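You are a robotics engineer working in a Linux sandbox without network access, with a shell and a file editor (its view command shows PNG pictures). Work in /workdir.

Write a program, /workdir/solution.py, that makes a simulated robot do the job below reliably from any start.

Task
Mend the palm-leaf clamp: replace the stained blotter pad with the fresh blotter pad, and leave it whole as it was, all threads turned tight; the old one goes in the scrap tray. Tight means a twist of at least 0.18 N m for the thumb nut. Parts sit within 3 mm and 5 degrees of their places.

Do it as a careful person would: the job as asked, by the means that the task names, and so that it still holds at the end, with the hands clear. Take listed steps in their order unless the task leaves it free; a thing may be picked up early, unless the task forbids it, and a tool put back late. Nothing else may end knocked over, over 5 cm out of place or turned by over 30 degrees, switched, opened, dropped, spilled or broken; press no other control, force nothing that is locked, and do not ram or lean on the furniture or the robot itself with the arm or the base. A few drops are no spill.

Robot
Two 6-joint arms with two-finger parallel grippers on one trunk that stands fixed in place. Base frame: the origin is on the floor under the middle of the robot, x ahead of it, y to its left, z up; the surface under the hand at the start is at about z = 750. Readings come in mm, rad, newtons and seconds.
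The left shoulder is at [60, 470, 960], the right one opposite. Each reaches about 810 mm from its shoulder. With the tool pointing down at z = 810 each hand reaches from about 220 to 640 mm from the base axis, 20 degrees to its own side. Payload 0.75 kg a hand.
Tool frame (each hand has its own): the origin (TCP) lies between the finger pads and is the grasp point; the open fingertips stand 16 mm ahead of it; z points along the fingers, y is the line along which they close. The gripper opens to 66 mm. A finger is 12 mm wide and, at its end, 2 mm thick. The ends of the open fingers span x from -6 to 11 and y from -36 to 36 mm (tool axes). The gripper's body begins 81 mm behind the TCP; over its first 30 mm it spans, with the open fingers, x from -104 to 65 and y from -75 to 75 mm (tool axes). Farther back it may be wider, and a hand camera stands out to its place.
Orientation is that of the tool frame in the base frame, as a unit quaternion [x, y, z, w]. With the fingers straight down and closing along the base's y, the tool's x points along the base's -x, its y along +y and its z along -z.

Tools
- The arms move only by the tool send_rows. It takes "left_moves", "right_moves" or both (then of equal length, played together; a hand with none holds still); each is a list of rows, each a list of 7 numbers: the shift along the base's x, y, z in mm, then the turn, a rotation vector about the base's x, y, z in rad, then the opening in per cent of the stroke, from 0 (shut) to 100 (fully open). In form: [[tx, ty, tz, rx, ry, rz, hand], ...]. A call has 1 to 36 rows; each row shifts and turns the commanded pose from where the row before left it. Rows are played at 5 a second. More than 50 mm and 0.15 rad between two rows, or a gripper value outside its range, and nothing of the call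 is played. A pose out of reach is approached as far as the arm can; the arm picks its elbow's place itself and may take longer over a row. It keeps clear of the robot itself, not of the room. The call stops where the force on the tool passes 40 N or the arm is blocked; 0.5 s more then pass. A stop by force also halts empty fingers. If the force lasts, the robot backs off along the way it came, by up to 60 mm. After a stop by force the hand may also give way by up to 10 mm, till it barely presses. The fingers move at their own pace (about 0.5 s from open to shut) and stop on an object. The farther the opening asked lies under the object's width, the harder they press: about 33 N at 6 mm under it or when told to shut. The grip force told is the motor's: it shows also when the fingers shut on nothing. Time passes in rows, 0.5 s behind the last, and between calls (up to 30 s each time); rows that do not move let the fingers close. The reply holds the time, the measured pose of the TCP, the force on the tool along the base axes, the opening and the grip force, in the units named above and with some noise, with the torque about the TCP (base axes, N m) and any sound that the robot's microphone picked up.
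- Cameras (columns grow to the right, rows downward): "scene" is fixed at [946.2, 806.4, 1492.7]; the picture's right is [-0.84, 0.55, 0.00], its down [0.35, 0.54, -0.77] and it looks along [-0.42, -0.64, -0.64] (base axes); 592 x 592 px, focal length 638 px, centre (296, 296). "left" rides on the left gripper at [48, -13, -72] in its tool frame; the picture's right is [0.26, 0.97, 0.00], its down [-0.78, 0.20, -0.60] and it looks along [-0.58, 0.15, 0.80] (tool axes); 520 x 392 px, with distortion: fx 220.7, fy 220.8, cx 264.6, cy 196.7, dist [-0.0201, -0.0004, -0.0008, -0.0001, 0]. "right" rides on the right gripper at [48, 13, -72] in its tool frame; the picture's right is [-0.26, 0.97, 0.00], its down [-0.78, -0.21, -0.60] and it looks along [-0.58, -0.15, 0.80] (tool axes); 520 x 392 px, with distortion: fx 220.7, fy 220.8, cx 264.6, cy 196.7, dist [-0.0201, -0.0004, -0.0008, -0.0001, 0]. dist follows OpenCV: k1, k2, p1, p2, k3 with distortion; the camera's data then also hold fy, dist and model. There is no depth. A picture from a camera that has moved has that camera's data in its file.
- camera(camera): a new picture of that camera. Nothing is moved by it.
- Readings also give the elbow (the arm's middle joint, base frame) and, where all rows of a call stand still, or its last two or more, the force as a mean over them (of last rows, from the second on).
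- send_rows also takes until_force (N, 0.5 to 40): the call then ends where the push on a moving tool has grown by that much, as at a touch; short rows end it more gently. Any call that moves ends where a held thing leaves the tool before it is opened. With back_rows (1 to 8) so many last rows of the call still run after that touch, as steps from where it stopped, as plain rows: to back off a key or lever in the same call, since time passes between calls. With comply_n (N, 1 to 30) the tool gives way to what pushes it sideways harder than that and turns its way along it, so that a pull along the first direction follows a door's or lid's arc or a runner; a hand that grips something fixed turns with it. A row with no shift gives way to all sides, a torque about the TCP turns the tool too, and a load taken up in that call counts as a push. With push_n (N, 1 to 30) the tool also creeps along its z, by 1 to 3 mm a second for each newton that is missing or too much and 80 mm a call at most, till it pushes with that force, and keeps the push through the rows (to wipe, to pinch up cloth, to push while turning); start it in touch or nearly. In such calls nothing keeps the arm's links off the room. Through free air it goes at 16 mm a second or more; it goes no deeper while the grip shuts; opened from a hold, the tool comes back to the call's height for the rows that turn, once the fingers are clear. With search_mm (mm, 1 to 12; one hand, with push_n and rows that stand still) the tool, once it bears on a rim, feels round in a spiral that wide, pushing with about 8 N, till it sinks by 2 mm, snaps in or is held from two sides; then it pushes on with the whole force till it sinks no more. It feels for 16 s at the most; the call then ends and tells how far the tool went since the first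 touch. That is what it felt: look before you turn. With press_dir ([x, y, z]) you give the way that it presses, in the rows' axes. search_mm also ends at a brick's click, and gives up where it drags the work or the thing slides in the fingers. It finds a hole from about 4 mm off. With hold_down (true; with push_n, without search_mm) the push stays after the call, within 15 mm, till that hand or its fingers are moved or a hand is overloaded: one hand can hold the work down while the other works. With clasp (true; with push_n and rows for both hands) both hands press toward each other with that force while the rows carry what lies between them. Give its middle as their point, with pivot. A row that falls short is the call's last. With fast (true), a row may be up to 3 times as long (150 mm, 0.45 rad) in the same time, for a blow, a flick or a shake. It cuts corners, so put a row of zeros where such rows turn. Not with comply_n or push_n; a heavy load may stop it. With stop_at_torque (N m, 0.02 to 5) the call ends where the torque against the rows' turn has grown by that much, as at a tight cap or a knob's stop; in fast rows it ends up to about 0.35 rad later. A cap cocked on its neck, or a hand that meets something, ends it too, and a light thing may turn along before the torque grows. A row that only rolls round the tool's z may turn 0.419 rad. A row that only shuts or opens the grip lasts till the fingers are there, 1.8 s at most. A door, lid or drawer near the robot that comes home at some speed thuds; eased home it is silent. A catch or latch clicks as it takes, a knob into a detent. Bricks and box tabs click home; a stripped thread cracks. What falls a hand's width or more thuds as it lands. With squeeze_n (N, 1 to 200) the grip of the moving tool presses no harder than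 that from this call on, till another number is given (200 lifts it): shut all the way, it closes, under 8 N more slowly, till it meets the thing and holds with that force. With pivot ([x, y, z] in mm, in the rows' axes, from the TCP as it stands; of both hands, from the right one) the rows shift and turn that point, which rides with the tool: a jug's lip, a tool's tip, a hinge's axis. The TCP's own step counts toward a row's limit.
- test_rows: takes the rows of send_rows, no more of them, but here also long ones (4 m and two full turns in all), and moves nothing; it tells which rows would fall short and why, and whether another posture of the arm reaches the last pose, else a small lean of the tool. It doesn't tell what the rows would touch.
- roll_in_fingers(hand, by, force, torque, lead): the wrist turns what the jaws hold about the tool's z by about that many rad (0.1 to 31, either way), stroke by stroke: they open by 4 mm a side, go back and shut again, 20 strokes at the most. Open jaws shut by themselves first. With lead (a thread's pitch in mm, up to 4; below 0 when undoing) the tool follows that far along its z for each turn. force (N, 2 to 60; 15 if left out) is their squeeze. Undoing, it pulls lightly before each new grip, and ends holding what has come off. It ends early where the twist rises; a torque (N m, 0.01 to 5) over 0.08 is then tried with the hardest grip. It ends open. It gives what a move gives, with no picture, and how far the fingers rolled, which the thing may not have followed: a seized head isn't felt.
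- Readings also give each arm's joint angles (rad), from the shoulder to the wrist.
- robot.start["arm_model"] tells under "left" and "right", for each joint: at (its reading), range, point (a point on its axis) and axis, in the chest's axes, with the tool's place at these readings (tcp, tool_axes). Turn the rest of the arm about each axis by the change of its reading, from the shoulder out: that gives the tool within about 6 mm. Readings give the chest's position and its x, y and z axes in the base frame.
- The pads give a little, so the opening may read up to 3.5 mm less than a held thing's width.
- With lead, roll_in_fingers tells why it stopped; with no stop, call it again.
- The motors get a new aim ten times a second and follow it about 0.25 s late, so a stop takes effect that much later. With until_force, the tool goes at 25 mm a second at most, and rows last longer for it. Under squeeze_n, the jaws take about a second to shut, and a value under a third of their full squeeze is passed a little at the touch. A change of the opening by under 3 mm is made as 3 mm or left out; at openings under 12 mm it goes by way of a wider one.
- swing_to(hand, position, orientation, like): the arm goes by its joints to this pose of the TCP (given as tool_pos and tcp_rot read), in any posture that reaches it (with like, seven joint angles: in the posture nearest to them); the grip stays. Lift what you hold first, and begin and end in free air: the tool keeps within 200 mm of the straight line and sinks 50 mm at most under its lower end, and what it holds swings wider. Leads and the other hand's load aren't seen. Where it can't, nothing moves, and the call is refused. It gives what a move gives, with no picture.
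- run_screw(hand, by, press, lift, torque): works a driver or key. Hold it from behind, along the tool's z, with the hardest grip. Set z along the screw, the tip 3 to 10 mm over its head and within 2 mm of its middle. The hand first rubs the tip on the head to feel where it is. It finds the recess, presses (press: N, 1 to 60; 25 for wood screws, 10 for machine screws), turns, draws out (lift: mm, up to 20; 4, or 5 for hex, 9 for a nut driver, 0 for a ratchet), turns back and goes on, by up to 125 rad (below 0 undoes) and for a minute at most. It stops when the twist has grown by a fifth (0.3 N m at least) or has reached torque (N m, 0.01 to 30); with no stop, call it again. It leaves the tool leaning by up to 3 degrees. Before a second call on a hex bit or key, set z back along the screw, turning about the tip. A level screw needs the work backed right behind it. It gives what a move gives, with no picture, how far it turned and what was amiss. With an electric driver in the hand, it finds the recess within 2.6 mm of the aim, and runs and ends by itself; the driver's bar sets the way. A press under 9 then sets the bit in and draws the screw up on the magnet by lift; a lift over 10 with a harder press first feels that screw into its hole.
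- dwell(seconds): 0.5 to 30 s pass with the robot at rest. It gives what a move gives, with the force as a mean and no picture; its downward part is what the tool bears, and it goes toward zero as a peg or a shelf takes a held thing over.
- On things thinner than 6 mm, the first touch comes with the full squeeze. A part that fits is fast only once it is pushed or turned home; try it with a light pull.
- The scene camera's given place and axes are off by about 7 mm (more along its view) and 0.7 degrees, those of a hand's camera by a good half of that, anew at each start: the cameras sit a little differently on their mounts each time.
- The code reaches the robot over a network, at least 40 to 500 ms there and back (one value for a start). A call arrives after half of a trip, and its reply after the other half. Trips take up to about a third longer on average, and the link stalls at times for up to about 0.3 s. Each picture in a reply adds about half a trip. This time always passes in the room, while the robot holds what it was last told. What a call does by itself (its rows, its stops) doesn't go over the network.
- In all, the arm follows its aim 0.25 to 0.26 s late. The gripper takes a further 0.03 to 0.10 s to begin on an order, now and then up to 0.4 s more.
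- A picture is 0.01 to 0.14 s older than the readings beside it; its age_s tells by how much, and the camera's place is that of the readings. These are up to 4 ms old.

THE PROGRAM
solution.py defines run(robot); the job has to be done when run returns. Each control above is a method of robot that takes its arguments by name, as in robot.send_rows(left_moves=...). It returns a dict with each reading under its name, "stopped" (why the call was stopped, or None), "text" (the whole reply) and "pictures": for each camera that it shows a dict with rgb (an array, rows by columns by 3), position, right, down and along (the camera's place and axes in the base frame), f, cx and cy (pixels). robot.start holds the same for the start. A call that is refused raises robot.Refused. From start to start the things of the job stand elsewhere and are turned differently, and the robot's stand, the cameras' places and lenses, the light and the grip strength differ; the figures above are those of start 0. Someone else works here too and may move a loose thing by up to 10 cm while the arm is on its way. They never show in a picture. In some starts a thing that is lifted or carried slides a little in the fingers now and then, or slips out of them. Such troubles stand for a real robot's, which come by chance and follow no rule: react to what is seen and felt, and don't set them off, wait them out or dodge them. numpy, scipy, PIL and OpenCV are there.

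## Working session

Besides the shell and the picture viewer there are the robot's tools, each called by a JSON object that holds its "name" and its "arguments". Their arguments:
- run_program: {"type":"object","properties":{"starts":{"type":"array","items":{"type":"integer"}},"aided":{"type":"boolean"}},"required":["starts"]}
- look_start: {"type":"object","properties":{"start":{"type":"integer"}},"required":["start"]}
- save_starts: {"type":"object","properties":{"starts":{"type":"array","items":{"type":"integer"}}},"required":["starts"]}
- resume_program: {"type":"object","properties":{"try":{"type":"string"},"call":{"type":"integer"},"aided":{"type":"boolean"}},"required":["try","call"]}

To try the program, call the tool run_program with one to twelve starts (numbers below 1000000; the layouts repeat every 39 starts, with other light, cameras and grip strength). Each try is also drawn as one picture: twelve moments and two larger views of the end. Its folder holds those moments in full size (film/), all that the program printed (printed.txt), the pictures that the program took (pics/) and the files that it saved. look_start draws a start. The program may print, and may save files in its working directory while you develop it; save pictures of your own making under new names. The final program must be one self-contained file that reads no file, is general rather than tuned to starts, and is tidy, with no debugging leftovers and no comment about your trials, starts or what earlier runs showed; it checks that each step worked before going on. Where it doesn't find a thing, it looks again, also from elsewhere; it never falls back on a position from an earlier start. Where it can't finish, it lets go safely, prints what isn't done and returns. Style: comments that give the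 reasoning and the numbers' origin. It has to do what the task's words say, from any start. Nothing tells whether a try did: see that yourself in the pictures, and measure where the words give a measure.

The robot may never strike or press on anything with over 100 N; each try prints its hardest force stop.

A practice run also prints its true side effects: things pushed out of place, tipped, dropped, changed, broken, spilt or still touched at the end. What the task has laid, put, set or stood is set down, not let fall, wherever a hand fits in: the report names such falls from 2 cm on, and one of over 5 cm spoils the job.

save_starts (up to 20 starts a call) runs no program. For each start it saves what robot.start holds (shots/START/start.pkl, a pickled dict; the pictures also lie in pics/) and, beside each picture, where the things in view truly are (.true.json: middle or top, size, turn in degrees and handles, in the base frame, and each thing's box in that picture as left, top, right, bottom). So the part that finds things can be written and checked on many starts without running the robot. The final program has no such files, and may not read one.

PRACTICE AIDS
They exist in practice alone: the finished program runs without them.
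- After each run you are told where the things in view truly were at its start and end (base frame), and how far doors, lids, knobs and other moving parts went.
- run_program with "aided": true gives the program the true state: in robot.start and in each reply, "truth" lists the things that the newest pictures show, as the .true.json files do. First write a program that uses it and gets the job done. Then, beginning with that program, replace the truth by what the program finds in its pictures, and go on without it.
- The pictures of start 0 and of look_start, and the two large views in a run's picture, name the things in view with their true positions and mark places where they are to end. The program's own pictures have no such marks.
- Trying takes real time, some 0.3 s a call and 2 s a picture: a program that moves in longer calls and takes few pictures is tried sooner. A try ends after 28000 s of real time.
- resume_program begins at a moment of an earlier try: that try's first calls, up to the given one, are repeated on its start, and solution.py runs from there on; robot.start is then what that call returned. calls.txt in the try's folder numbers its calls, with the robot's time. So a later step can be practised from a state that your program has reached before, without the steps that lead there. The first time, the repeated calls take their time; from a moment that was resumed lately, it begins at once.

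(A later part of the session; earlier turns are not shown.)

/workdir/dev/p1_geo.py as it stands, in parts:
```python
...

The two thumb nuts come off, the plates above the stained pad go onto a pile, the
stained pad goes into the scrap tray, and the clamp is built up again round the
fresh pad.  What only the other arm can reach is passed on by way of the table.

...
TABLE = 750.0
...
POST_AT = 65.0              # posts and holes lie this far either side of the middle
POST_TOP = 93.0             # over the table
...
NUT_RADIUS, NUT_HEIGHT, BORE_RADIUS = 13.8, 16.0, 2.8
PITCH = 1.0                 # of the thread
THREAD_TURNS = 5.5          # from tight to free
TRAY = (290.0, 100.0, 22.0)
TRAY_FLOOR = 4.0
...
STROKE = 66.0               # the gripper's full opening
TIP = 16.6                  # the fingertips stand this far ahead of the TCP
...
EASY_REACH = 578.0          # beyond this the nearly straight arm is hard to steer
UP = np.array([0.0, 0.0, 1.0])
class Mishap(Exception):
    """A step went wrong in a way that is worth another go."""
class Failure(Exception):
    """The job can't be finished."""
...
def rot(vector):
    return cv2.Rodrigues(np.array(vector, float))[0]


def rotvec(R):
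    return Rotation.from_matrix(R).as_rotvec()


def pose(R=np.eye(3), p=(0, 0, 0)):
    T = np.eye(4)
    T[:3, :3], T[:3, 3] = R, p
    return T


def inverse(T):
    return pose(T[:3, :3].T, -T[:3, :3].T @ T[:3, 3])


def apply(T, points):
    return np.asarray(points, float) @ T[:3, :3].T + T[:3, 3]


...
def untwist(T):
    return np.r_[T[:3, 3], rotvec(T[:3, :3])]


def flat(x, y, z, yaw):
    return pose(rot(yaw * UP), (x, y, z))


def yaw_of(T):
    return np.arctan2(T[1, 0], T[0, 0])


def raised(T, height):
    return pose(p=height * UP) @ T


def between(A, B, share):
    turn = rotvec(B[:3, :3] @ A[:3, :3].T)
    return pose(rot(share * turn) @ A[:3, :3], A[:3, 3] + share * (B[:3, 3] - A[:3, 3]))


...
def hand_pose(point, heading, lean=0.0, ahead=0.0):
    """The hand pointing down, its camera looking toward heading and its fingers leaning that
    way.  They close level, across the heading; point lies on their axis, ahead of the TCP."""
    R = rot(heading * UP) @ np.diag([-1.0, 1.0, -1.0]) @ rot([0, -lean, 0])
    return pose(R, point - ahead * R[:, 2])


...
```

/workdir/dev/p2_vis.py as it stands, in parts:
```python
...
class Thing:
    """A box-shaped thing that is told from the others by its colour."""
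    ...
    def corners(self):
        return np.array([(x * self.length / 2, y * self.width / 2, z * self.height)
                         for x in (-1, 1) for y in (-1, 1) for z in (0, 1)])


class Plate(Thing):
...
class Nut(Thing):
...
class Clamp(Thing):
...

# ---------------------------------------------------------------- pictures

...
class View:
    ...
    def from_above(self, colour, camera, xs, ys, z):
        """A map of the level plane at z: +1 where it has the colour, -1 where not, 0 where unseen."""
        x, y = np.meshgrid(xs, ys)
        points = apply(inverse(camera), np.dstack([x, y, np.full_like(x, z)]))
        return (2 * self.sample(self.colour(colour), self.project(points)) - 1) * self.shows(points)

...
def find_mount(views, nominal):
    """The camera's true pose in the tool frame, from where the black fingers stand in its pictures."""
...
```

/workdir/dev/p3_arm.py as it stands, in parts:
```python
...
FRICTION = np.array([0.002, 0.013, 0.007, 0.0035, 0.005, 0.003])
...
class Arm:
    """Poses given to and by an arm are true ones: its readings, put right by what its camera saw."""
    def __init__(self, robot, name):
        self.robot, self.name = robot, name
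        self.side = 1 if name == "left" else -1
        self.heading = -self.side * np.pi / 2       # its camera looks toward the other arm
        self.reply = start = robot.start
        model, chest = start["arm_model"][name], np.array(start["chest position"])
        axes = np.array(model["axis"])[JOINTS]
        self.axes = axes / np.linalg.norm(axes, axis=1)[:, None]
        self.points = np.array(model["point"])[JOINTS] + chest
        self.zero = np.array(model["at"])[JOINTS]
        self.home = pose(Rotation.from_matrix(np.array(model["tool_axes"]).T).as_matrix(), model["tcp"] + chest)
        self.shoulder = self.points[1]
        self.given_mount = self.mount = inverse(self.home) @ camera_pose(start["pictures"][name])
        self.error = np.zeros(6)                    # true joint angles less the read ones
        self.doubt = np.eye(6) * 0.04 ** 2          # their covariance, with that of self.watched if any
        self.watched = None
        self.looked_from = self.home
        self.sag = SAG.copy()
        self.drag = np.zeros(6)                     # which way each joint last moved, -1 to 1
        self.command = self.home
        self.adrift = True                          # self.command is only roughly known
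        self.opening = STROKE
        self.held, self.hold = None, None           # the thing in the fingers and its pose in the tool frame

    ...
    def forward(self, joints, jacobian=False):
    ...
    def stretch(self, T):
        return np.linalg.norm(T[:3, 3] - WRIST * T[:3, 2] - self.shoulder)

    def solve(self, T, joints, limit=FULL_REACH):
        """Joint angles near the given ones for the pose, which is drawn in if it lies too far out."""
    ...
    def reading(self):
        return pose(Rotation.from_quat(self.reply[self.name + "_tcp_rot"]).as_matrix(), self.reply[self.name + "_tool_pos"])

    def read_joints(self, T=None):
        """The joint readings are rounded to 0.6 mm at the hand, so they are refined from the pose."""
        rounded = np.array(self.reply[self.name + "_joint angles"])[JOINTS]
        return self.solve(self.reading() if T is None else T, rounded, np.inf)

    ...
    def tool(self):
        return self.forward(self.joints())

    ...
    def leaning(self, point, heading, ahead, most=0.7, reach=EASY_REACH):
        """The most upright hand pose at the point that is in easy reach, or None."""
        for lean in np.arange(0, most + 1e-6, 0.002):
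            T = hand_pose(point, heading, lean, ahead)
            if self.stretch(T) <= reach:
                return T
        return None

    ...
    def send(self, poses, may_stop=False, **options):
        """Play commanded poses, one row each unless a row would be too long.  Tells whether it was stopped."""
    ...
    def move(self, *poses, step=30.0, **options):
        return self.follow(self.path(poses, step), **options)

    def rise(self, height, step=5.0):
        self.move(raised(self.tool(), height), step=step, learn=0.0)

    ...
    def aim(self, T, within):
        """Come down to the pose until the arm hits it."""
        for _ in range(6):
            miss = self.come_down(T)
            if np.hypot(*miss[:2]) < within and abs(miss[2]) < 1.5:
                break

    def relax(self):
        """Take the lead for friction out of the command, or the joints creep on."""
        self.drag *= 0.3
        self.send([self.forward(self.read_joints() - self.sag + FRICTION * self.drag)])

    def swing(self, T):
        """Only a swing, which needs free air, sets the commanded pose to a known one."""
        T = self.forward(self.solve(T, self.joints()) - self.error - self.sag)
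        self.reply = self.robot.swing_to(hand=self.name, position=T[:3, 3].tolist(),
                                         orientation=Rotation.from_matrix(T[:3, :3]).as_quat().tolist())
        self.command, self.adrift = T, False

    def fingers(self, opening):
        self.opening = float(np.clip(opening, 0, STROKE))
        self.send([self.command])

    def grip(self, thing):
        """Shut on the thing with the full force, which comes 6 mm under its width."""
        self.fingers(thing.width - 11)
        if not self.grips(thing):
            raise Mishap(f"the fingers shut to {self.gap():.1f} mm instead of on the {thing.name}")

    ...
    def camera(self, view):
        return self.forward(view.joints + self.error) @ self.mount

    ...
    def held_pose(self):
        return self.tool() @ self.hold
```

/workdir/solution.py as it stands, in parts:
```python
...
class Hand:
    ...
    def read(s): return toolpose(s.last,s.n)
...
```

```bash
cd /workdir; cat > dev/p4_job.py <<'E'

# ---------------------------------------------------------------- the job

# Where a hand looks round from (x, y toward its own side, lean); high enough to pass over the leaflet.
LOOKOUTS = [(330, 130, 0.26), (250, 60, 0.0), (250, 280, 0.0), (420, 200, 0.26), (340, 300, 0.26), (330, 20, 0.26)]
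LOOKOUT_HEIGHT = TABLE + 290
# The table in front of the robot, as a grid on which free room is sought.
GRID_X, GRID_Y = np.arange(150, 600, 5.0), np.arange(-450, 455, 5.0)
NUT_DEPTH = 11.0        # a nut is turned about the point this far ahead of the TCP, 5 mm under its top


class Job:
    def __init__(self, robot):
        self.arms = [Arm(robot, "left"), Arm(robot, "right")]
        self.stained = Plate("stained pad", "green", 50, 10)
        self.fresh = Plate("fresh pad", "white", 50, 10)
        below = [Plate("bottom pad", "white", 50, 10), Plate("dark bundle", "brown", 50, 13)]
        self.above = [Plate("pale bundle", "yellow", 50, 13), Plate("top pad", "white", 50, 10),
                      Plate("board", "red", 54, 16)]
        self.nuts = [Nut("left nut", POST_AT), Nut("right nut", -POST_AT)]
        self.clamp = Clamp(below + [self.stained] + self.above, list(self.nuts))
        self.tray = Thing("scrap tray", "blue", *TRAY)
        self.loose = [self.fresh]       # the parts that lie about
        self.views = []                 # pictures from the lookouts, for the map of bare table
        self.taken = []                 # room on the table that is spoken for
        self.active = None              # the arm that is out over the table
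        self.worker = None              # the arm that handles the plates at the clamp

    # ---- getting about

    def nearest(self, point):
        """The arm whose shoulder is nearer; the left if it is a near thing."""
        return self.arms[0] if point[1] > -12 else self.arms[1]

    def use(self, arm):
        """Only one arm is out at a time; the other waits high up on its own side."""
        if self.active not in (None, arm):
            self.park(self.active)
        self.active = arm

    def park(self, arm):
        self.travel(arm, hand_pose((230, 330 * arm.side, TABLE + 240), arm.heading / 2))

    def clearance(self, arm, T):
        """The height of the TCP at which hand and load, placed as in T, pass over all that is known."""
        points = apply(T, [(x, y, TIP + 4) for x in (-50, 50) for y in (-55, 55)])
        points[:, 2] = T[2, 3] - TIP - 4
        if arm.held:
            points = np.vstack([points, apply(T @ arm.hold, arm.held.corners())])
        low, high = points.min(0) - 15, points.max(0) + 15
        top = TABLE + 15
        for thing in [self.clamp, self.tray] + self.loose:
            if thing.pose is not None:
                box = apply(thing.pose, thing.corners())
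                if np.all(box.min(0)[:2] < high[:2]) and np.all(box.max(0)[:2] > low[:2]):
                    top = max(top, box[:, 2].max())
        return top + T[2, 3] - low[2]

    def travel(self, arm, T):
        """Go round by the corner nearest to the robot and farthest from the leaflet, which stands
        to the clamp's left.  A load is carried low, so that it wouldn't fall far."""
        A = arm.tool()
        route = np.array([A[:2, 3], np.minimum(A[:2, 3], T[:2, 3]), T[:2, 3]])
        marks = np.r_[0, np.cumsum(np.linalg.norm(np.diff(route, axis=0), axis=1) + 1e-6)]
        poses = []
        for share in np.linspace(0, 1, int(marks[-1] / 25) + 2):
            poses.append(between(A, T, share))
            poses[-1][:2, 3] = [np.interp(share * marks[-1], marks, route[:, k]) for k in (0, 1)]
        needed = [self.clearance(arm, P) for P in poses]
        for k, P in enumerate(poses):
            P[2, 3] = max(needed[max(k - 2, 0):k + 3]) if arm.held else max(*needed, A[2, 3], T[2, 3])
        poses[0][2, 3] = max(poses[0][2, 3], A[2, 3])
        if arm.adrift:
            arm.move(raised(poses[0], 10), learn=0.0)
            arm.swing(raised(poses[0], 10))
        arm.move(*poses, T)

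    def lookout(self, arm, x, y, lean):
        self.use(arm)
        self.travel(arm, hand_pose((x, y * arm.side, LOOKOUT_HEIGHT), 0.0, lean))
        view = arm.view()
        self.views.append((arm, view))
        return view

    # ---- finding things

    def search(self, thing, arms):
        """Look for the thing from one lookout after the other."""
        for arm in arms:
            spots = LOOKOUTS
            if thing.pose is not None:
                spots = sorted(spots, key=lambda s: np.hypot(s[0] + 400 * s[2] - thing.pose[0, 3],
                                                             s[1] * arm.side - thing.pose[1, 3]))
            for x, y, lean in spots:
                view = self.lookout(arm, x, y, lean)
                if arm.locate(thing, 250, np.pi / 2, view=view, around=(x + 50 + 300 * lean, y * arm.side)):
                    return
        raise Failure(f"the {thing.name} can't be found")

    def calibrate(self, arm):
        """Views of the clamp from different sides tell the errors of all the arm's joints."""
        self.use(arm)
        for k, (back, aside, height, heading) in enumerate([(60, 30, 210, 0.0), (70, 70, 170, 0.7), (0, 60, 165, 1.0)]):
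            point = self.clamp.pose[:3, 3] + (-back, min(aside, 30) if arm.side > 0 else -aside - 30, height)
            self.travel(arm, hand_pose(point, heading * arm.heading))
            arm.locate(self.clamp, 60, 0.2, still=k > 0)

    def survey(self):
        for arm in self.arms:
            first = arm.view(arm.robot.start["pictures"][arm.name])
            arm.swing(hand_pose((260, 250 * arm.side, LOOKOUT_HEIGHT), 0.0, 0.1))
            arm.mount = find_mount([first, arm.view()], arm.given_mount)
        left, right = self.arms
        self.search(self.tray, [right, left])
        self.search(self.fresh, [right, left])
        self.lookout(right, *LOOKOUTS[1])
        self.search(self.clamp, [left, right])
        self.worker = self.nearest(self.clamp.pose[:3, 3])
        for spot in LOOKOUTS[1:3]:
            self.lookout(self.worker, *spot)
        for arm in self.arms:
            if any(self.nearest(self.post(nut)) is arm for nut in self.nuts):
                self.calibrate(arm)

    def free_spot(self, wish, size, arms):
        """The spot nearest to the wish, between robot and clamp and in easy reach of these arms,
        with bare table so far (size) round it."""
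        bare = np.max([view.from_above("wood", arm.camera(view), GRID_X, GRID_Y, TABLE) for arm, view in self.views], 0)
        blocked = cv2.morphologyEx((bare <= 0).astype("u1"), cv2.MORPH_OPEN, np.ones((2, 2)))    # knots and glints
        # The robot's own stand is tall, and the hand widens upward: keep 30 mm more from the near side.
        blocked = cv2.dilate(blocked, np.ones((1, 7)), anchor=(6, 0))
        x, y = np.meshgrid(GRID_X, GRID_Y)
        for centre, half in self.taken:
            blocked[(np.abs(x - centre[0]) < half[0]) & (np.abs(y - centre[1]) < half[1])] = 1
        crowding = cv2.blur(blocked.astype("f4"), (2 * int(size[0] / 5) + 1, 2 * int(size[1] / 5) + 1))
        cost = np.hypot(x - wish[0], y - wish[1]) + 1e5 * crowding
        cost[x > self.clamp.pose[0, 3] - 100] = np.inf
        for arm in arms:
            reach = np.hypot(x - arm.shoulder[0], y - arm.shoulder[1])
            cost[(reach > EASY_REACH - 15) | (reach < 260)] = np.inf
        best = np.unravel_index(cost.argmin(), cost.shape)
        if crowding[best] > 0.05:
            raise Failure("there is no room on the table")
        self.taken.append(((x[best], y[best]), (30, size[1])))
        return flat(x[best], y[best], TABLE, np.pi / 2)

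    def see(self, arm, thing):
        """Look at a thing from where the hand stands; if it isn't there, look round for it."""
        if not (arm.locate(thing) or arm.locate(thing, 130, np.pi / 2)):
            raise Mishap(f"the {thing.name} isn't where it was")

    def close_in(self, arm, thing, hover, within):
        """Bring the hand to hover(), which depends on the thing's pose, looking again at each stage."""
        self.use(arm)
        for attempt in range(6):
            near = attempt > 0 and np.linalg.norm(arm.tool()[:2, 3] - hover()[:2, 3]) < 15
            if near:
                arm.aim(hover(), within)
            else:
                self.travel(arm, raised(hover(), 45))
            self.see(arm, thing)
            miss = arm.tool()[:3, 3] - hover()[:3, 3]
            if near and np.hypot(*miss[:2]) < 2 * within and abs(miss[2]) < 2.5:
                return
        raise Mishap(f"the hand doesn't come to rest over the {thing.name}")

    # ---- plates

    def on_clamp(self, height, along=0.0):
        return self.clamp.pose @ pose(p=(along, 0, height))

    def plate_grasp(self, arm, P):
        """Where the hand takes a plate that lies at P, or None if that is out of reach.  It grips 20 mm
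        from the middle, where its camera sees both holes; farther off it grips nearer the end and leans.
        The fingertips stay 3.5 mm over what the plate lies on; leaning, their corner dips by 11 mm x sine."""
        heading = yaw_of(P) + np.pi * np.round((0.85 * arm.heading - yaw_of(P)) / np.pi)
        for offset, most, reach in [(20, 0, 588), (20, 0.3, 580), (40, 0.5, 580), (60, 0.6, 585), (85, 0.7, 592)]:
            point = P[:3, 3] - offset * np.array([np.cos(heading), np.sin(heading), 0])
            G = arm.leaning(point + 3.5 * UP, heading, TIP, most, reach)
            if G is not None:
                return raised(G, 9 * np.hypot(*G[:2, 2]))
        return None

    def placing(self, arm, P):
        """The hand's pose that puts what it holds at P, which way round suits the arm."""
        options = [P @ flat(0, 0, 0, turn) @ inverse(arm.hold) for turn in (0, np.pi)]
        return max(options, key=lambda T: arm.side * T[1, 0])

    def take_plate(self, arm, plate):
        stacked = plate in self.clamp.plates
        gap = plate.height + 1.0        # hovering so, the fingertips are 4.5 mm over the plate

        def hover():
            G = self.plate_grasp(arm, self.on_clamp(self.clamp.top() - plate.height) if stacked else plate.pose)
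            if G is None:
                raise Mishap(f"the {plate.name} is out of the {arm.name} arm's reach")
            return raised(G, gap)

        self.close_in(arm, self.clamp if stacked else plate, hover, 1.0)
        for _ in range(3):
            if abs(arm.come_down(hover(), gap)[2]) < 1.8:
                break
            arm.aim(hover(), 1.0)
        else:
            raise Mishap(f"the fingers don't get down beside the {plate.name}")
        arm.relax()
        arm.grip(plate)
        if stacked:
            plate.pose = self.on_clamp(self.clamp.top() - plate.height)
            self.clamp.plates.remove(plate)
        else:
            self.loose.remove(plate)
        arm.held, arm.hold = plate, inverse(arm.tool()) @ plate.pose
        arm.hold[1, 3] = 0.0        # the fingers centre it
        arm.rise(TABLE + POST_TOP + 16 - plate.pose[2, 3] if stacked else 25)
        arm.check_hold()

    def let_go(self, arm):
        thing, P = arm.held, arm.held_pose()
        arm.relax()
        arm.fingers(thing.width + 16)
        arm.held = None
        arm.rise(45, 10.0)
        arm.fingers(STROKE)
        return P

    def set_down(self, arm, P, mark=None):
        """Lay the held thing at P, or at P in the frame of a mark that is looked at on the way."""
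        thing, gap = arm.held, 25.0 if mark else 12.0

        def hover():
            return raised(self.placing(arm, P if mark is None else mark.pose @ P), gap)

        self.travel(arm, raised(hover(), 15))
        arm.check_hold()
        if mark:
            self.close_in(arm, mark, hover, 1.0)
        else:
            arm.aim(hover(), 1.5)
        arm.come_down(hover(), gap + 1.0)
        thing.rest = (P if mark is None else mark.pose @ P)[2, 3]
        P = self.let_go(arm)
        thing.pose = flat(P[0, 3], P[1, 3], thing.rest, yaw_of(P))
        self.loose.append(thing)
        self.see(arm, thing)

    def sight_posts(self, arm, T):
        """A held plate hides the posts, so they are sighted beforehand: from the side, where the bed
        shows, and from the very pose T in which the plate will be put on."""
        self.use(arm)
        self.travel(arm, pose(p=(-75, 0, 25)) @ T())
        self.see(arm, self.clamp)
        self.travel(arm, raised(T(), 20))
        arm.move(T(), step=8.0)
        if not arm.locate(self.clamp, still=True):
            raise Mishap("the posts aren't seen")
        return arm.error.copy()

    def holes_height(self, arm):
        """How high the underside of the held plate is at the higher of its holes, over the table."""
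        return apply(inverse(self.clamp.pose) @ arm.held_pose(), [(-POST_AT, 0, 0), (POST_AT, 0, 0)])[:, 2].max()

    def put_on_posts(self, arm, plate):
        """The chamfers catch a plate that is within 1.8 mm.  If it lands on the posts' tops all the same,
        aims 1.3 mm to each side are tried."""
        def target(height, offset=(0, 0)):
            return self.placing(arm, self.on_clamp(height) @ pose(p=(*offset, 0)))

        self.travel(arm, target(POST_TOP + 20))
        ring = [(1.3 * np.cos(a), 1.3 * np.sin(a)) for a in 2 * np.pi / 3 * np.array([0, 1, 2, 0.5, 1.5, 2.5])]
        for offset in [(0, 0), (0, 0)] + ring:
            arm.check_hold()
            arm.aim(target(POST_TOP + 4, offset), 0.5)
            arm.come_down(target(POST_TOP + 4, offset), 10.0)
            arm.check_hold()
            if self.holes_height(arm) < POST_TOP - 2.5:
                break
            arm.rise(18)
        else:
            raise Mishap(f"the {plate.name} doesn't go onto the posts")
        seat = self.clamp.top()
        for extra in (1.0, 5.0):
            arm.move(target(seat - extra, offset), step=4.0, learn=0.0)
            arm.check_hold()
            if self.holes_height(arm) < seat + 4:
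                break
        self.let_go(arm)
        self.clamp.plates.append(plate)
        self.see(arm, self.clamp)

    # ---- nuts

    def post(self, nut):
        return self.on_clamp(self.clamp.top(), nut.post)[:3, 3]

    def turning(self, arm, nut):
        """The two headings between which the hand turns the nut, lower one first, and its lean.
        Upright it rolls by half turns.  At a far post it leans outward, which holds for a quarter turn."""
        point = self.post(nut) + (NUT_HEIGHT + 5) * UP
        if arm.leaning(point, arm.heading, NUT_DEPTH, 0.0) is not None:
            return arm.heading - np.pi / 2, arm.heading + np.pi / 2, 0.0
        outward = np.arctan2(*(point - arm.shoulder)[1::-1])
        T = arm.leaning(point, outward + np.pi / 4, NUT_DEPTH, 0.6, EASY_REACH + 4)
        if T is None:
            raise Failure(f"the {nut.name} is out of reach")
        return outward - np.pi / 4, outward + np.pi / 4, np.arccos(-T[2, 2])

    @staticmethod
    def nut_grasp(point, heading, lean):
        """The hand on a nut whose underside is at the point; the fingertips stay 5 mm over that."""
        return hand_pose(point + (NUT_HEIGHT - 5 + 6 * np.sin(lean)) * UP, heading, lean, NUT_DEPTH)

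    def sweep(self, arm, point, start, end, lean, step=0.4, **options):
        count = int(abs(end - start) / min(step, 0.13 if lean else step)) + 1
        return arm.sweep([self.nut_grasp(point, heading, lean) for heading in np.linspace(start, end, count + 1)], **options)

    def straddle(self, arm, nut, heading, lean):
        """Bring the open fingers down either side of the nut."""
        def hover():
            return raised(self.nut_grasp(nut.pose[:3, 3], heading, lean), 6)

        self.close_in(arm, nut, hover, 0.7)
        arm.come_down(hover(), 6)
        arm.relax()

    def unscrew(self, arm, nut):
        low, high, lean = self.turning(arm, nut)
        nut.pose = pose(p=self.post(nut))
        nut.rest = nut.pose[2, 3]
        self.straddle(arm, nut, low, lean)
        point, turns, due = nut.pose[:3, 3].copy(), 0.0, THREAD_TURNS + 0.49
        while turns < THREAD_TURNS + 4:
            arm.grip(nut)
            self.sweep(arm, point, low, high, lean)
            turns += (high - low) / (2 * np.pi)
            point[2] = min(point[2] + PITCH * (high - low) / (2 * np.pi), nut.rest + THREAD_TURNS * PITCH)
            if turns > due:
                hold, before = inverse(arm.tool()) @ pose(p=point), arm.tool()[2, 3]
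                arm.rise(8, 3.0)
                if arm.tool()[2, 3] - before > 4.5:
                    arm.held, arm.hold = nut, hold
                    self.clamp.nuts.remove(nut)
                    arm.rise(12)
                    arm.check_hold()
                    return
                due = turns + 0.99
            arm.fingers(nut.width + 22)
            self.sweep(arm, point, high, low, lean)
            arm.trim()
            if round(turns, 2) % 1 == 0 and arm.locate(nut):
                point = nut.pose[:3, 3].copy()
        raise Mishap(f"the {nut.name} doesn't come off")

    def screw_on(self, arm, nut):
        low, high, lean = self.turning(arm, nut)

        def over_post():
            return self.nut_grasp(self.on_clamp(POST_TOP + 4, nut.post)[:3, 3], high, lean)

        error = self.sight_posts(arm, over_post)
        self.straddle(arm, nut, arm.heading, lean)
        arm.grip(nut)
        self.loose.remove(nut)
        arm.held, arm.hold = nut, inverse(arm.tool()) @ nut.pose
        arm.rise(25)
        arm.check_hold()
        arm.error = error
        self.travel(arm, raised(over_post(), 15))
        arm.check_hold()
        T = over_post()
        T[:3, 3] += self.on_clamp(POST_TOP + 4, nut.post)[:3, 3] - (T @ arm.hold)[:3, 3]
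        arm.aim(T, 0.5)
        arm.come_down(T, 7.0)
        self.note("nut down", arm)
        point = self.on_clamp(POST_TOP - 2.5, nut.post)[:3, 3]
        turns = 0.0
        while turns < THREAD_TURNS + 3:
            stopped = self.sweep(arm, point, high, low, lean, 0.4 if turns < 4 else 0.1, may_stop=True, stop_at_torque=0.3)
            self.note(f"screwed {turns}", arm)
            if stopped:
                break
            turns += (high - low) / (2 * np.pi)
            point[2] = max(point[2] - PITCH * (high - low) / (2 * np.pi), self.post(nut)[2])
            arm.fingers(nut.width + 22)
            arm.held = None
            self.sweep(arm, point, low, high, lean)
            arm.trim()
            nut.pose, nut.rest = pose(p=point), point[2]
            if round(turns, 2) % 1 == 0 and arm.locate(nut):
                point = nut.pose[:3, 3].copy()
            arm.grip(nut)
        arm.fingers(STROKE)
        arm.held = None
        self.clamp.nuts.append(nut)
        arm.rise(25)

    def note(self, text, arm):
        pass

    # ---- the steps

    def mend(self):
        self.survey()
        x, y = self.clamp.pose[:2, 3]
        side = self.worker.side
        between_arms = self.free_spot((x - 140, -45 * side), (50, 137), self.arms)
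        pile = self.free_spot((x - 150, y + 100 * side), (50, 137), [self.worker])
        for nut in self.nuts:
            arm = self.nearest(self.post(nut))
            spot = self.free_spot((x - 100, y + 60 * arm.side), (35, 30), [arm])
            self.unscrew(arm, nut)
            spot[:3, :3] = rot((arm.heading - yaw_of(arm.tool()) + np.pi + yaw_of(arm.held_pose())) * UP)
            self.set_down(arm, spot)
        for plate in self.above[::-1]:
            self.take_plate(self.worker, plate)
            self.set_down(self.worker, pile)
            pile = raised(plate.pose, plate.height)
        self.take_plate(self.worker, self.stained)
        helper = self.arms[1]
        if self.worker is not helper:
            self.set_down(self.worker, between_arms)
            self.take_plate(helper, self.stained)
        self.set_down(helper, pose(p=(0, 0, TRAY_FLOOR)), self.tray)
        self.take_plate(helper, self.fresh)
        self.set_down(helper, between_arms)
        for plate in [self.fresh] + self.above:
            arm = self.worker
            error = self.sight_posts(arm, lambda: self.plate_grasp(arm, self.on_clamp(POST_TOP + 4)))
            self.take_plate(arm, plate)
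            arm.error = error
            self.put_on_posts(arm, plate)
        for nut in self.nuts:
            self.screw_on(self.nearest(self.post(nut)), nut)
        self.park(self.active)


def run(robot):
    Job(robot).mend()
E
python - <<'E'
s=open('/workdir/dev/p3_arm.py').read()
s=s.replace('''    def relax(self):''','''    def sweep(self, poses, **options):
        """Turn on the spot, from the first pose through the others.  Joints that have nothing to do in
        this are left in the middle of their friction, where they neither creep nor push the work."""
        path = [self.joints()]
        for T in poses:
            path.append(self.solve(T, path[-1]))
        self.goal, commands = path[-1], []
        for before, joints in zip(path[1:], path[2:]):
            self.drag = np.sign(joints - before) * (np.abs(joints - before) > 5e-4)
            commands.append(self.forward(joints - self.error - self.sag + FRICTION * self.drag))
        return self.send(commands, **options)

    def trim(self):
        """After a sweep with open fingers: learn from where the joints came to rest."""
        self.sag += 0.5 * np.clip(self.joints() - self.goal, -0.008, 0.008)

    def relax(self):''')
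s=s.replace('''        self.command = self.home
''','''        self.goal = self.zero                       # where the last sweep should have ended
        self.command = self.home
''')
open('/workdir/dev/p3_arm.py','w').write(s)
E
cat > dev/hooks.py <<'E'

# ======== DEV HOOKS
import pickle as _pk, copy as _cp, time as _tm, os as _os
np.set_printoptions(precision=2,suppress=True,linewidth=200)
_LOG=[]; _S=dict(truth=None,n=0,match=None,job=None,pic=None)
_NAMES={'clamp':'clamp bed','stained pad':'stained blotter pad','fresh pad':'fresh blotter pad','top pad':'blotter pad','pale bundle':'pale leaf bundle','board':'clamp board','scrap tray':'scrap tray','left nut':'thumb nut','right nut':'thumb nut'}
class _Rob:
    def __init__(s,r): s.r=r; s.start=r.start; s.Refused=r.Refused
    def __getattr__(s,n):
        def f(**k):
            d=getattr(s.r,n)(**k); _S['n']+=1
            if n=='camera':
                _S['truth']=d.get('truth'); p=dict(d['pictures'][k['camera']]); p['rgb']=cv2.imencode('.png',p['rgb'])[1]; _S['pic']=p
            else: _S['t']=d.get('t')
            if d.get('stopped'): print('   STOP',d['stopped'][:200])
            for l in d.get('text','').split('\n'):
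                if 'sound' in l or 'heard' in l: print('   SOUND',l[:200])
            return d
        return f
def _true(thing,near=None):
    c=[t for t in _S['truth'] or [] if t['name']==_NAMES.get(thing.name)]
    if not c: return None
    if near is not None: c.sort(key=lambda t:np.linalg.norm(np.array(t['centre'])-near))
    return c[0]
def _tt(thing,near):
    t=_true(thing,near); return '' if t is None else f"true {t['centre']} {t['yaw']} {t['tilt']}"
_match=match
def match(*a):
    r=_match(*a); _S['match'].append((int(r[2]),round(float(r[3]),2))); return r
def _arm(a): return {k:_cp.deepcopy(v) for k,v in a.__dict__.items() if k not in('robot','reply')}
_locate=Arm.locate
def locate(self,thing,radius=15.,turned=.12,still=False,view=None,around=None):
    view=view or self.view(); _S['match']=[]; st=_pk.dumps((self,thing)); t0=_tm.process_time(); old=thing.pose
    ok=_locate(self,thing,radius,turned,still,view,around)
    _LOG.append(dict(kind='locate',n=_S['n'],pic=_S['pic'],state=st,args=(radius,turned,still),around=around,ok=ok,truth=_S['truth'],gap=view.gap,joints=view.joints,pose=thing.pose))
    P=thing.pose
    print(f"  #{_S['n']} see {self.name[0]} {thing.name}",'still' if still else '',_S['match'],'OK' if ok else 'FAIL',
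      *([] if P is None else [P[:3,3].round(1),round(np.degrees(yaw_of(P)),1)]),_tt(thing,None if P is None else P[:3,3]),'err',np.degrees(self.error).round(2),f'{_tm.process_time()-t0:.1f}s')
    return ok
Arm.locate=locate
_check=Arm.check_hold
def check_hold(self):
    _S['match']=[]; st=_pk.dumps((self,self.held)); H=self.hold
    try: _check(self)
    finally:
        _LOG.append(dict(kind='hold',n=_S['n'],pic=_S['pic'],state=st,truth=_S['truth'],gap=self.gap(),joints=self.read_joints(),hold=self.hold))
        x=untwist(inverse(H)@self.hold); P=self.held_pose(); c=apply(P,(0,0,self.held.height/2))
        print(f"  #{_S['n']} hold {self.held.name}",_S['match'],'gap',self.gap(),'moved',x[:3].round(1),np.degrees(x[3:]).round(1),'at',c.round(1),'tilt',np.degrees(P[:2,2]).round(1),_tt(self.held,c))
Arm.check_hold=check_hold
_cd=Arm.come_down
def come_down(self,T,further=0.):
    m=_cd(self,T,further); print(f"     down {further:.0f}",m.round(1),np.degrees(rotvec(self.tool()[:3,:3]@T[:3,:3].T)).round(1),'F',self.reply[self.name+'_ft_force'],'r',int(self.stretch(T))); return m
Arm.come_down=come_down
_sw=Arm.sweep
def sweep(self,poses,**o):
    r=_sw(self,poses,**o); T=self.tool()
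    print('     sweep',(T[:3,3]-poses[-1][:3,3]).round(1),np.degrees(rotvec(T[:3,:3]@poses[-1][:3,:3].T)).round(1),'F',self.reply[self.name+'_ft_force'],'Mz',self.reply[self.name+'_moment'][2],'gap',self.gap()); return r
Arm.sweep=sweep
def _gs(self):
    d=dict(self.__dict__); d.pop('robot',None); d['reply']={k:v for k,v in d['reply'].items() if k not in('pictures','truth','text','arm_model')}; return d
Arm.__getstate__=_gs
def _note(self,text,arm):
    arm.robot.camera(camera=arm.name); print('   NOTE',text,arm.tool()[:3,3].round(1),[(t['centre'],t['yaw'],t['tilt']) for t in _S['truth'] or [] if t['name'] in('thumb nut','clamp bed')])
Job.note=_note
def _wrap(name):
    f=getattr(Job,name)
    def g(self,*a,**k):
        print(f"#{_S['n']} t={_S.get('t')} {name}",[getattr(x,'name','') for x in a if hasattr(x,'name')]); r=f(self,*a,**k)
        if name=='free_spot': print('   ->',r[:2,3])
        return r
    setattr(Job,name,g)
for _n in 'survey search calibrate free_spot take_plate set_down sight_posts put_on_posts unscrew screw_on recover'.split():
    if hasattr(Job,_n): _wrap(_n)
_run=run
def run(robot):
    import sys,types
    m=types.ModuleType('sol'); m.__dict__.update(globals()); sys.modules['sol']=m
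    for c in (Arm,Thing,Plate,Nut,Clamp,Job,View): c.__module__='sol'
    try: _run(_Rob(robot))
    finally: _pk.dump(_LOG,open('log.pkl','wb')); print('END',_S.get('t'))
E
cat > dev/build.sh <<'E'
#!/bin/bash
cd /workdir
cat dev/p1_geo.py dev/p2_vis.py dev/p3_arm.py dev/p4_job.py > dev/sol.py
if [ "$1" = final ]; then cp dev/sol.py solution.py; else cat dev/sol.py dev/hooks.py $1 > solution.py; fi
python -c "import ast;ast.parse(open('solution.py').read())"
E
chmod +x dev/build.sh; dev/build.sh
cat > dev/t1.py <<'E'
import sys,pickle,json,time; sys.path.insert(0,'/workdir/dev')
from sol import *
np.set_printoptions(precision=2,suppress=True,linewidth=200)
class R: pass
for s in range(0,39):
    r=R(); r.start=pickle.load(open(f'/workdir/shots/{s}/start.pkl','rb')); j=Job(r); out=[]
    for arm,things in zip(j.arms,([j.clamp],[j.tray,j.fresh])):
        p=r.start['pictures'][arm.name]; arm.mount=find_mount([arm.view(p)],arm.given_mount); v=arm.view(p)
        for t in things:
            t0=time.time(); ok=arm.locate(t,250,np.pi/2,view=v,around=(450,150*arm.side))
            out.append((t.name[:5],ok and t.pose[:2,3].round().tolist(),ok and round(np.degrees(yaw_of(t.pose))),round(time.time()-t0,1)))
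        out.append(np.degrees(rotvec(arm.tool()[:3,:3]@arm.reading()[:3,:3].T)).round(1))
    print(s,*out)
E
python dev/t1.py
```

```text
0 ('clamp', [408.0, 67.0], 91, 0.3) [ 0.8  0.4 -0.1] ('scrap', [360.0, -287.0], 88, 0.2) ('fresh', [475.0, -191.0], 88, 0.2) [-2.2  0.5  0.9]
1 ('clamp', [457.0, 114.0], 91, 0.2) [-0.  -0.4 -0.3] ('scrap', [433.0, -235.0], 91, 0.2) ('fresh', [579.0, -298.0], 87, 0.1) [-1.4  1.8  1.1]
2 ('clamp', False, False, 0.1) [ 0. -0.  0.] ('scrap', [475.0, -225.0], 89, 0.1) ('fresh', [574.0, -257.0], 92, 0.2) [-0.8  1.7  0.6]
3 ('clamp', [452.0, 139.0], 94, 0.2) [ 1.  -0.  -0.6] ('scrap', [425.0, -210.0], 99, 0.1) ('fresh', [533.0, -163.0], 99, 0.1) [-3.   0.   1.8]
4 ('clamp', [414.0, 113.0], 92, 0.2) [-0.8 -1.3 -0.4] ('scrap', [354.0, -228.0], 91, 0.1) ('fresh', [485.0, -167.0], 95, 0.1) [-4.5 -2.2  2.5]
5 ('clamp', [421.0, 63.0], 90, 0.2) [-5.2  1.2  2. ] ('scrap', [362.0, -278.0], 86, 0.2) ('fresh', [514.0, -261.0], 87, 0.1) [-2.7 -1.5  1.5]
6 ('clamp', [402.0, 64.0], 91, 0.2) [ 1.4  0.5 -0.5] ('scrap', [376.0, -280.0], 90, 0.2) ('fresh', [526.0, -256.0], 95, 0.1) [-3.4 -1.1  2. ]
7 ('clamp', [412.0, 68.0], 92, 0.2) [ 0.4 -1.9 -1. ] ('scrap', [367.0, -281.0], 90, 0.2) ('fresh', [519.0, -286.0], 85, 0.1) [-2.2  1.3  1.3]
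8 ('clamp', [399.0, 62.0], 93, 0.2) [ 3.6 -1.1 -1.3] ('scrap', [384.0, -283.0], 92, 0.1) ('fresh', [514.0, -225.0], 99, 0.1) [-2.8  2.3  1.3]
9 ('clamp', [497.0, 103.0], 87, 0.2) [ 2.8 -0.3 -0.7] ('scrap', [466.0, -237.0], 91, 0.1) ('fresh', [584.0, -180.0], 89, 0.1) [-3.8  0.5  2.1]
10 ('clamp', [411.0, 116.0], 90, 0.2) [-2.3  3.   1.6] ('scrap', [352.0, -237.0], 88, 0.1) ('fresh', [478.0, -248.0], 100, 0.1) [-1.   1.3  0.8]
11 ('clamp', False, False, 0.1) [ 0. -0.  0.] ('scrap', [475.0, -176.0], 94, 0.1) ('fresh', [609.0, -187.0], 99, 0.1) [-1.8 -0.   0.9]
12 ('clamp', [407.0, 8.0], 88, 0.2) [-0.5 -0.9 -0.2] ('scrap', [381.0, -340.0], 87, 0.1) ('fresh', [526.0, -324.0], 86, 0.1) [-0.1  0.2  0.3]
13 ('clamp', [404.0, 59.0], 88, 0.2) [ 2.1 -3.7 -1.9] ('scrap', [382.0, -287.0], 92, 0.1) ('fresh', [487.0, -317.0], 100, 0.1) [-0.3  1.8  0.3]
14 ('clamp', [456.0, 62.0], 90, 0.1) [1.1 0.7 0.4] ('scrap', [403.0, -286.0], 88, 0.1) ('fresh', [519.0, -221.0], 86, 0.1) [-1.8  2.4  1.2]
15 ('clamp', [408.0, 74.0], 97, 0.2) [1.5 1.1 0.1] ('scrap', [380.0, -284.0], 92, 0.1) ('fresh', [495.0, -236.0], 105, 0.1) [-1.4  3.7  0.6]
16 ('clamp', [413.0, 13.0], 90, 0.2) [-1.4 -0.1  0. ] ('scrap', [370.0, -326.0], 89, 0.2) ('fresh', [503.0, -369.0], 86, 0.1) [-2.  -2.6  1.6]
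17 ('clamp', [404.0, 19.0], 91, 0.2) [0.4 2.5 0.3] ('scrap', [370.0, -334.0], 92, 0.2) ('fresh', [518.0, -334.0], 92, 0.1) [-4.2 -0.4  1.8]
18 ('clamp', [465.0, 117.0], 90, 0.2) [-2.8  0.9  1.5] ('scrap', [406.0, -226.0], 90, 0.1) ('fresh', [531.0, -331.0], 74, 0.1) [-1.7  1.8  0.9]
19 ('clamp', [496.0, 108.0], 88, 0.1) [ 0.9  0.1 -1.7] ('scrap', [474.0, -237.0], 89, 0.1) ('fresh', [601.0, -135.0], 97, 0.1) [ 1.8 -0.1 -0.8]
20 ('clamp', [409.0, 120.0], 93, 0.2) [-0.8  1.6  0.5] ('scrap', [362.0, -236.0], 86, 0.2) ('fresh', [504.0, -262.0], 89, 0.1) [-1.   2.1  0.3]
21 ('clamp', [408.0, 66.0], 91, 0.2) [ 1.9 -2.9 -1.8] ('scrap', [368.0, -291.0], 85, 0.1) ('fresh', [492.0, -303.0], 80, 0.1) [ 1.4  1.8 -0.7]
22 ('clamp', [421.0, -30.0], 91, 0.2) [-3.5 -0.5  0.4] ('scrap', [373.0, -382.0], 88, 0.1) ('fresh', [529.0, -398.0], 88, 0.1) [-1.8  0.7  1. ]
23 ('clamp', [464.0, 128.0], 93, 0.2) [-2.4  1.6  1.4] ('scrap', [410.0, -230.0], 90, 0.2) ('fresh', [559.0, -263.0], 87, 0.1) [-3.  -1.6  1.8]
24 ('clamp', [459.0, 118.0], 92, 0.2) [ 0.9 -2.9 -1.1] ('scrap', [413.0, -232.0], 90, 0.1) ('fresh', [535.0, -237.0], 89, 0.1) [0.1 0.8 0.3]
25 ('clamp', [408.0, 112.0], 89, 0.2) [-1.5  1.7  1. ] ('scrap', [391.0, -222.0], 89, 0.2) ('fresh', [540.0, -145.0], 82, 0.1) [ 3.2 -0.9 -1.3]
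26 ('clamp', [452.0, 110.0], 89, 0.2) [-1.5  2.6  1.3] ('scrap', [419.0, -190.0], 88, 0.1) ('fresh', [546.0, -328.0], 92, 0.1) [ 2.4  3.  -1.9]
27 ('clamp', [417.0, 16.0], 91, 0.2) [-1.9 -1.8 -0.4] ('scrap', [373.0, -333.0], 90, 0.2) ('fresh', [523.0, -157.0], 87, 0.1) [-0.8  1.1  0.2]
28 ('clamp', [409.0, 115.0], 91, 0.2) [-1.1  1.6  0.7] ('scrap', [381.0, -241.0], 87, 0.2) ('fresh', [492.0, -293.0], 75, 0.1) [ 1.5  3.8 -0.7]
29 ('clamp', [455.0, 159.0], 88, 0.2) [ 0.8 -0.2 -0.5] ('scrap', [414.0, -185.0], 86, 0.2) ('fresh', [534.0, -306.0], 96, 0.2) [ 0.4  1.4 -0.2]
30 ('clamp', [409.0, 168.0], 91, 0.2) [0.5 1.1 0.7] ('scrap', [383.0, -184.0], 90, 0.2) ('fresh', [513.0, -43.0], 98, 0.2) [ 1.   1.6 -0.8]
31 ('clamp', [454.0, 125.0], 86, 0.2) [ 1.7 -1.6 -1.2] ('scrap', [408.0, -224.0], 92, 0.2) ('fresh', [531.0, -164.0], 94, 0.2) [-2.6  0.9  1.4]
32 ('clamp', [412.0, 162.0], 88, 0.2) [-1.6 -0.1  0.7] ('scrap', [389.0, -182.0], 91, 0.2) ('fresh', [533.0, -186.0], 95, 0.1) [ 3.3  2.2 -1.2]
33 ('clamp', [407.0, 61.0], 89, 0.2) [-0.9 -0.   0.1] ('scrap', [393.0, -293.0], 90, 0.2) ('fresh', [526.0, -219.0], 90, 0.2) [ 1.   4.7 -0. ]
34 ('clamp', [406.0, 19.0], 94, 0.2) [ 2.3 -1.1 -1.2] ('scrap', [383.0, -326.0], 92, 0.2) ('fresh', [497.0, -284.0], 101, 0.2) [-2.   0.2  1.1]
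35 ('clamp', [456.0, 110.0], 89, 0.2) [ 0.3 -2.3 -1. ] ('scrap', [417.0, -236.0], 87, 0.2) ('fresh', [556.0, -271.0], 95, 0.2) [ 1.   0.8 -0.3]
36 ('clamp', [407.0, 64.0], 91, 0.2) [ 0.3 -0.3 -0.4] ('scrap', [370.0, -279.0], 92, 0.2) ('fresh', [518.0, -301.0], 97, 0.1) [-2.4  1.3  1.4]
37 ('clamp', False, False, 0.1) [ 0. -0. -0.] ('scrap', [465.0, -221.0], 93, 0.2) ('fresh', [617.0, -134.0], 94, 0.1) [-1.2  0.3  1. ]
38 ('clamp', [462.0, 69.0], 92, 0.2) [0.  0.8 0.7] ('scrap', [428.0, -271.0], 88, 0.2) ('fresh', [567.0, -184.0], 76, 0.1) [ 2.5 -2.2  0. ]
```

```bash
cd /workdir && ls dev && cat dev/build.sh && wc -l dev/p*.py dev/hooks.py
```

```text
an2.py
an3.pkl
an3.py
an4.py
an5.py
an6.py
arm1.py
arm2.py
base0.py
build.sh
e1.py
e2.py
e3.py
e4.py
e5.py
e6.py
e7.py
fing.py
hooks.py
kin0.py
mont.py
p1_geo.py
p2_vis.py
p3_arm.py
p4_job.py
sol.py
t1.py
vis0.py
vis1.py
z1.py
#!/bin/bash
cd /workdir
cat dev/p1_geo.py dev/p2_vis.py dev/p3_arm.py dev/p4_job.py > dev/sol.py
if [ "$1" = final ]; then cp dev/sol.py solution.py; else cat dev/sol.py dev/hooks.py $1 > solution.py; fi
python -c "import ast;ast.parse(open('solution.py').read())"
  112 dev/p1_geo.py
  342 dev/p2_vis.py
  275 dev/p3_arm.py
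  438 dev/p4_job.py
   80 dev/hooks.py
 1247 total
```

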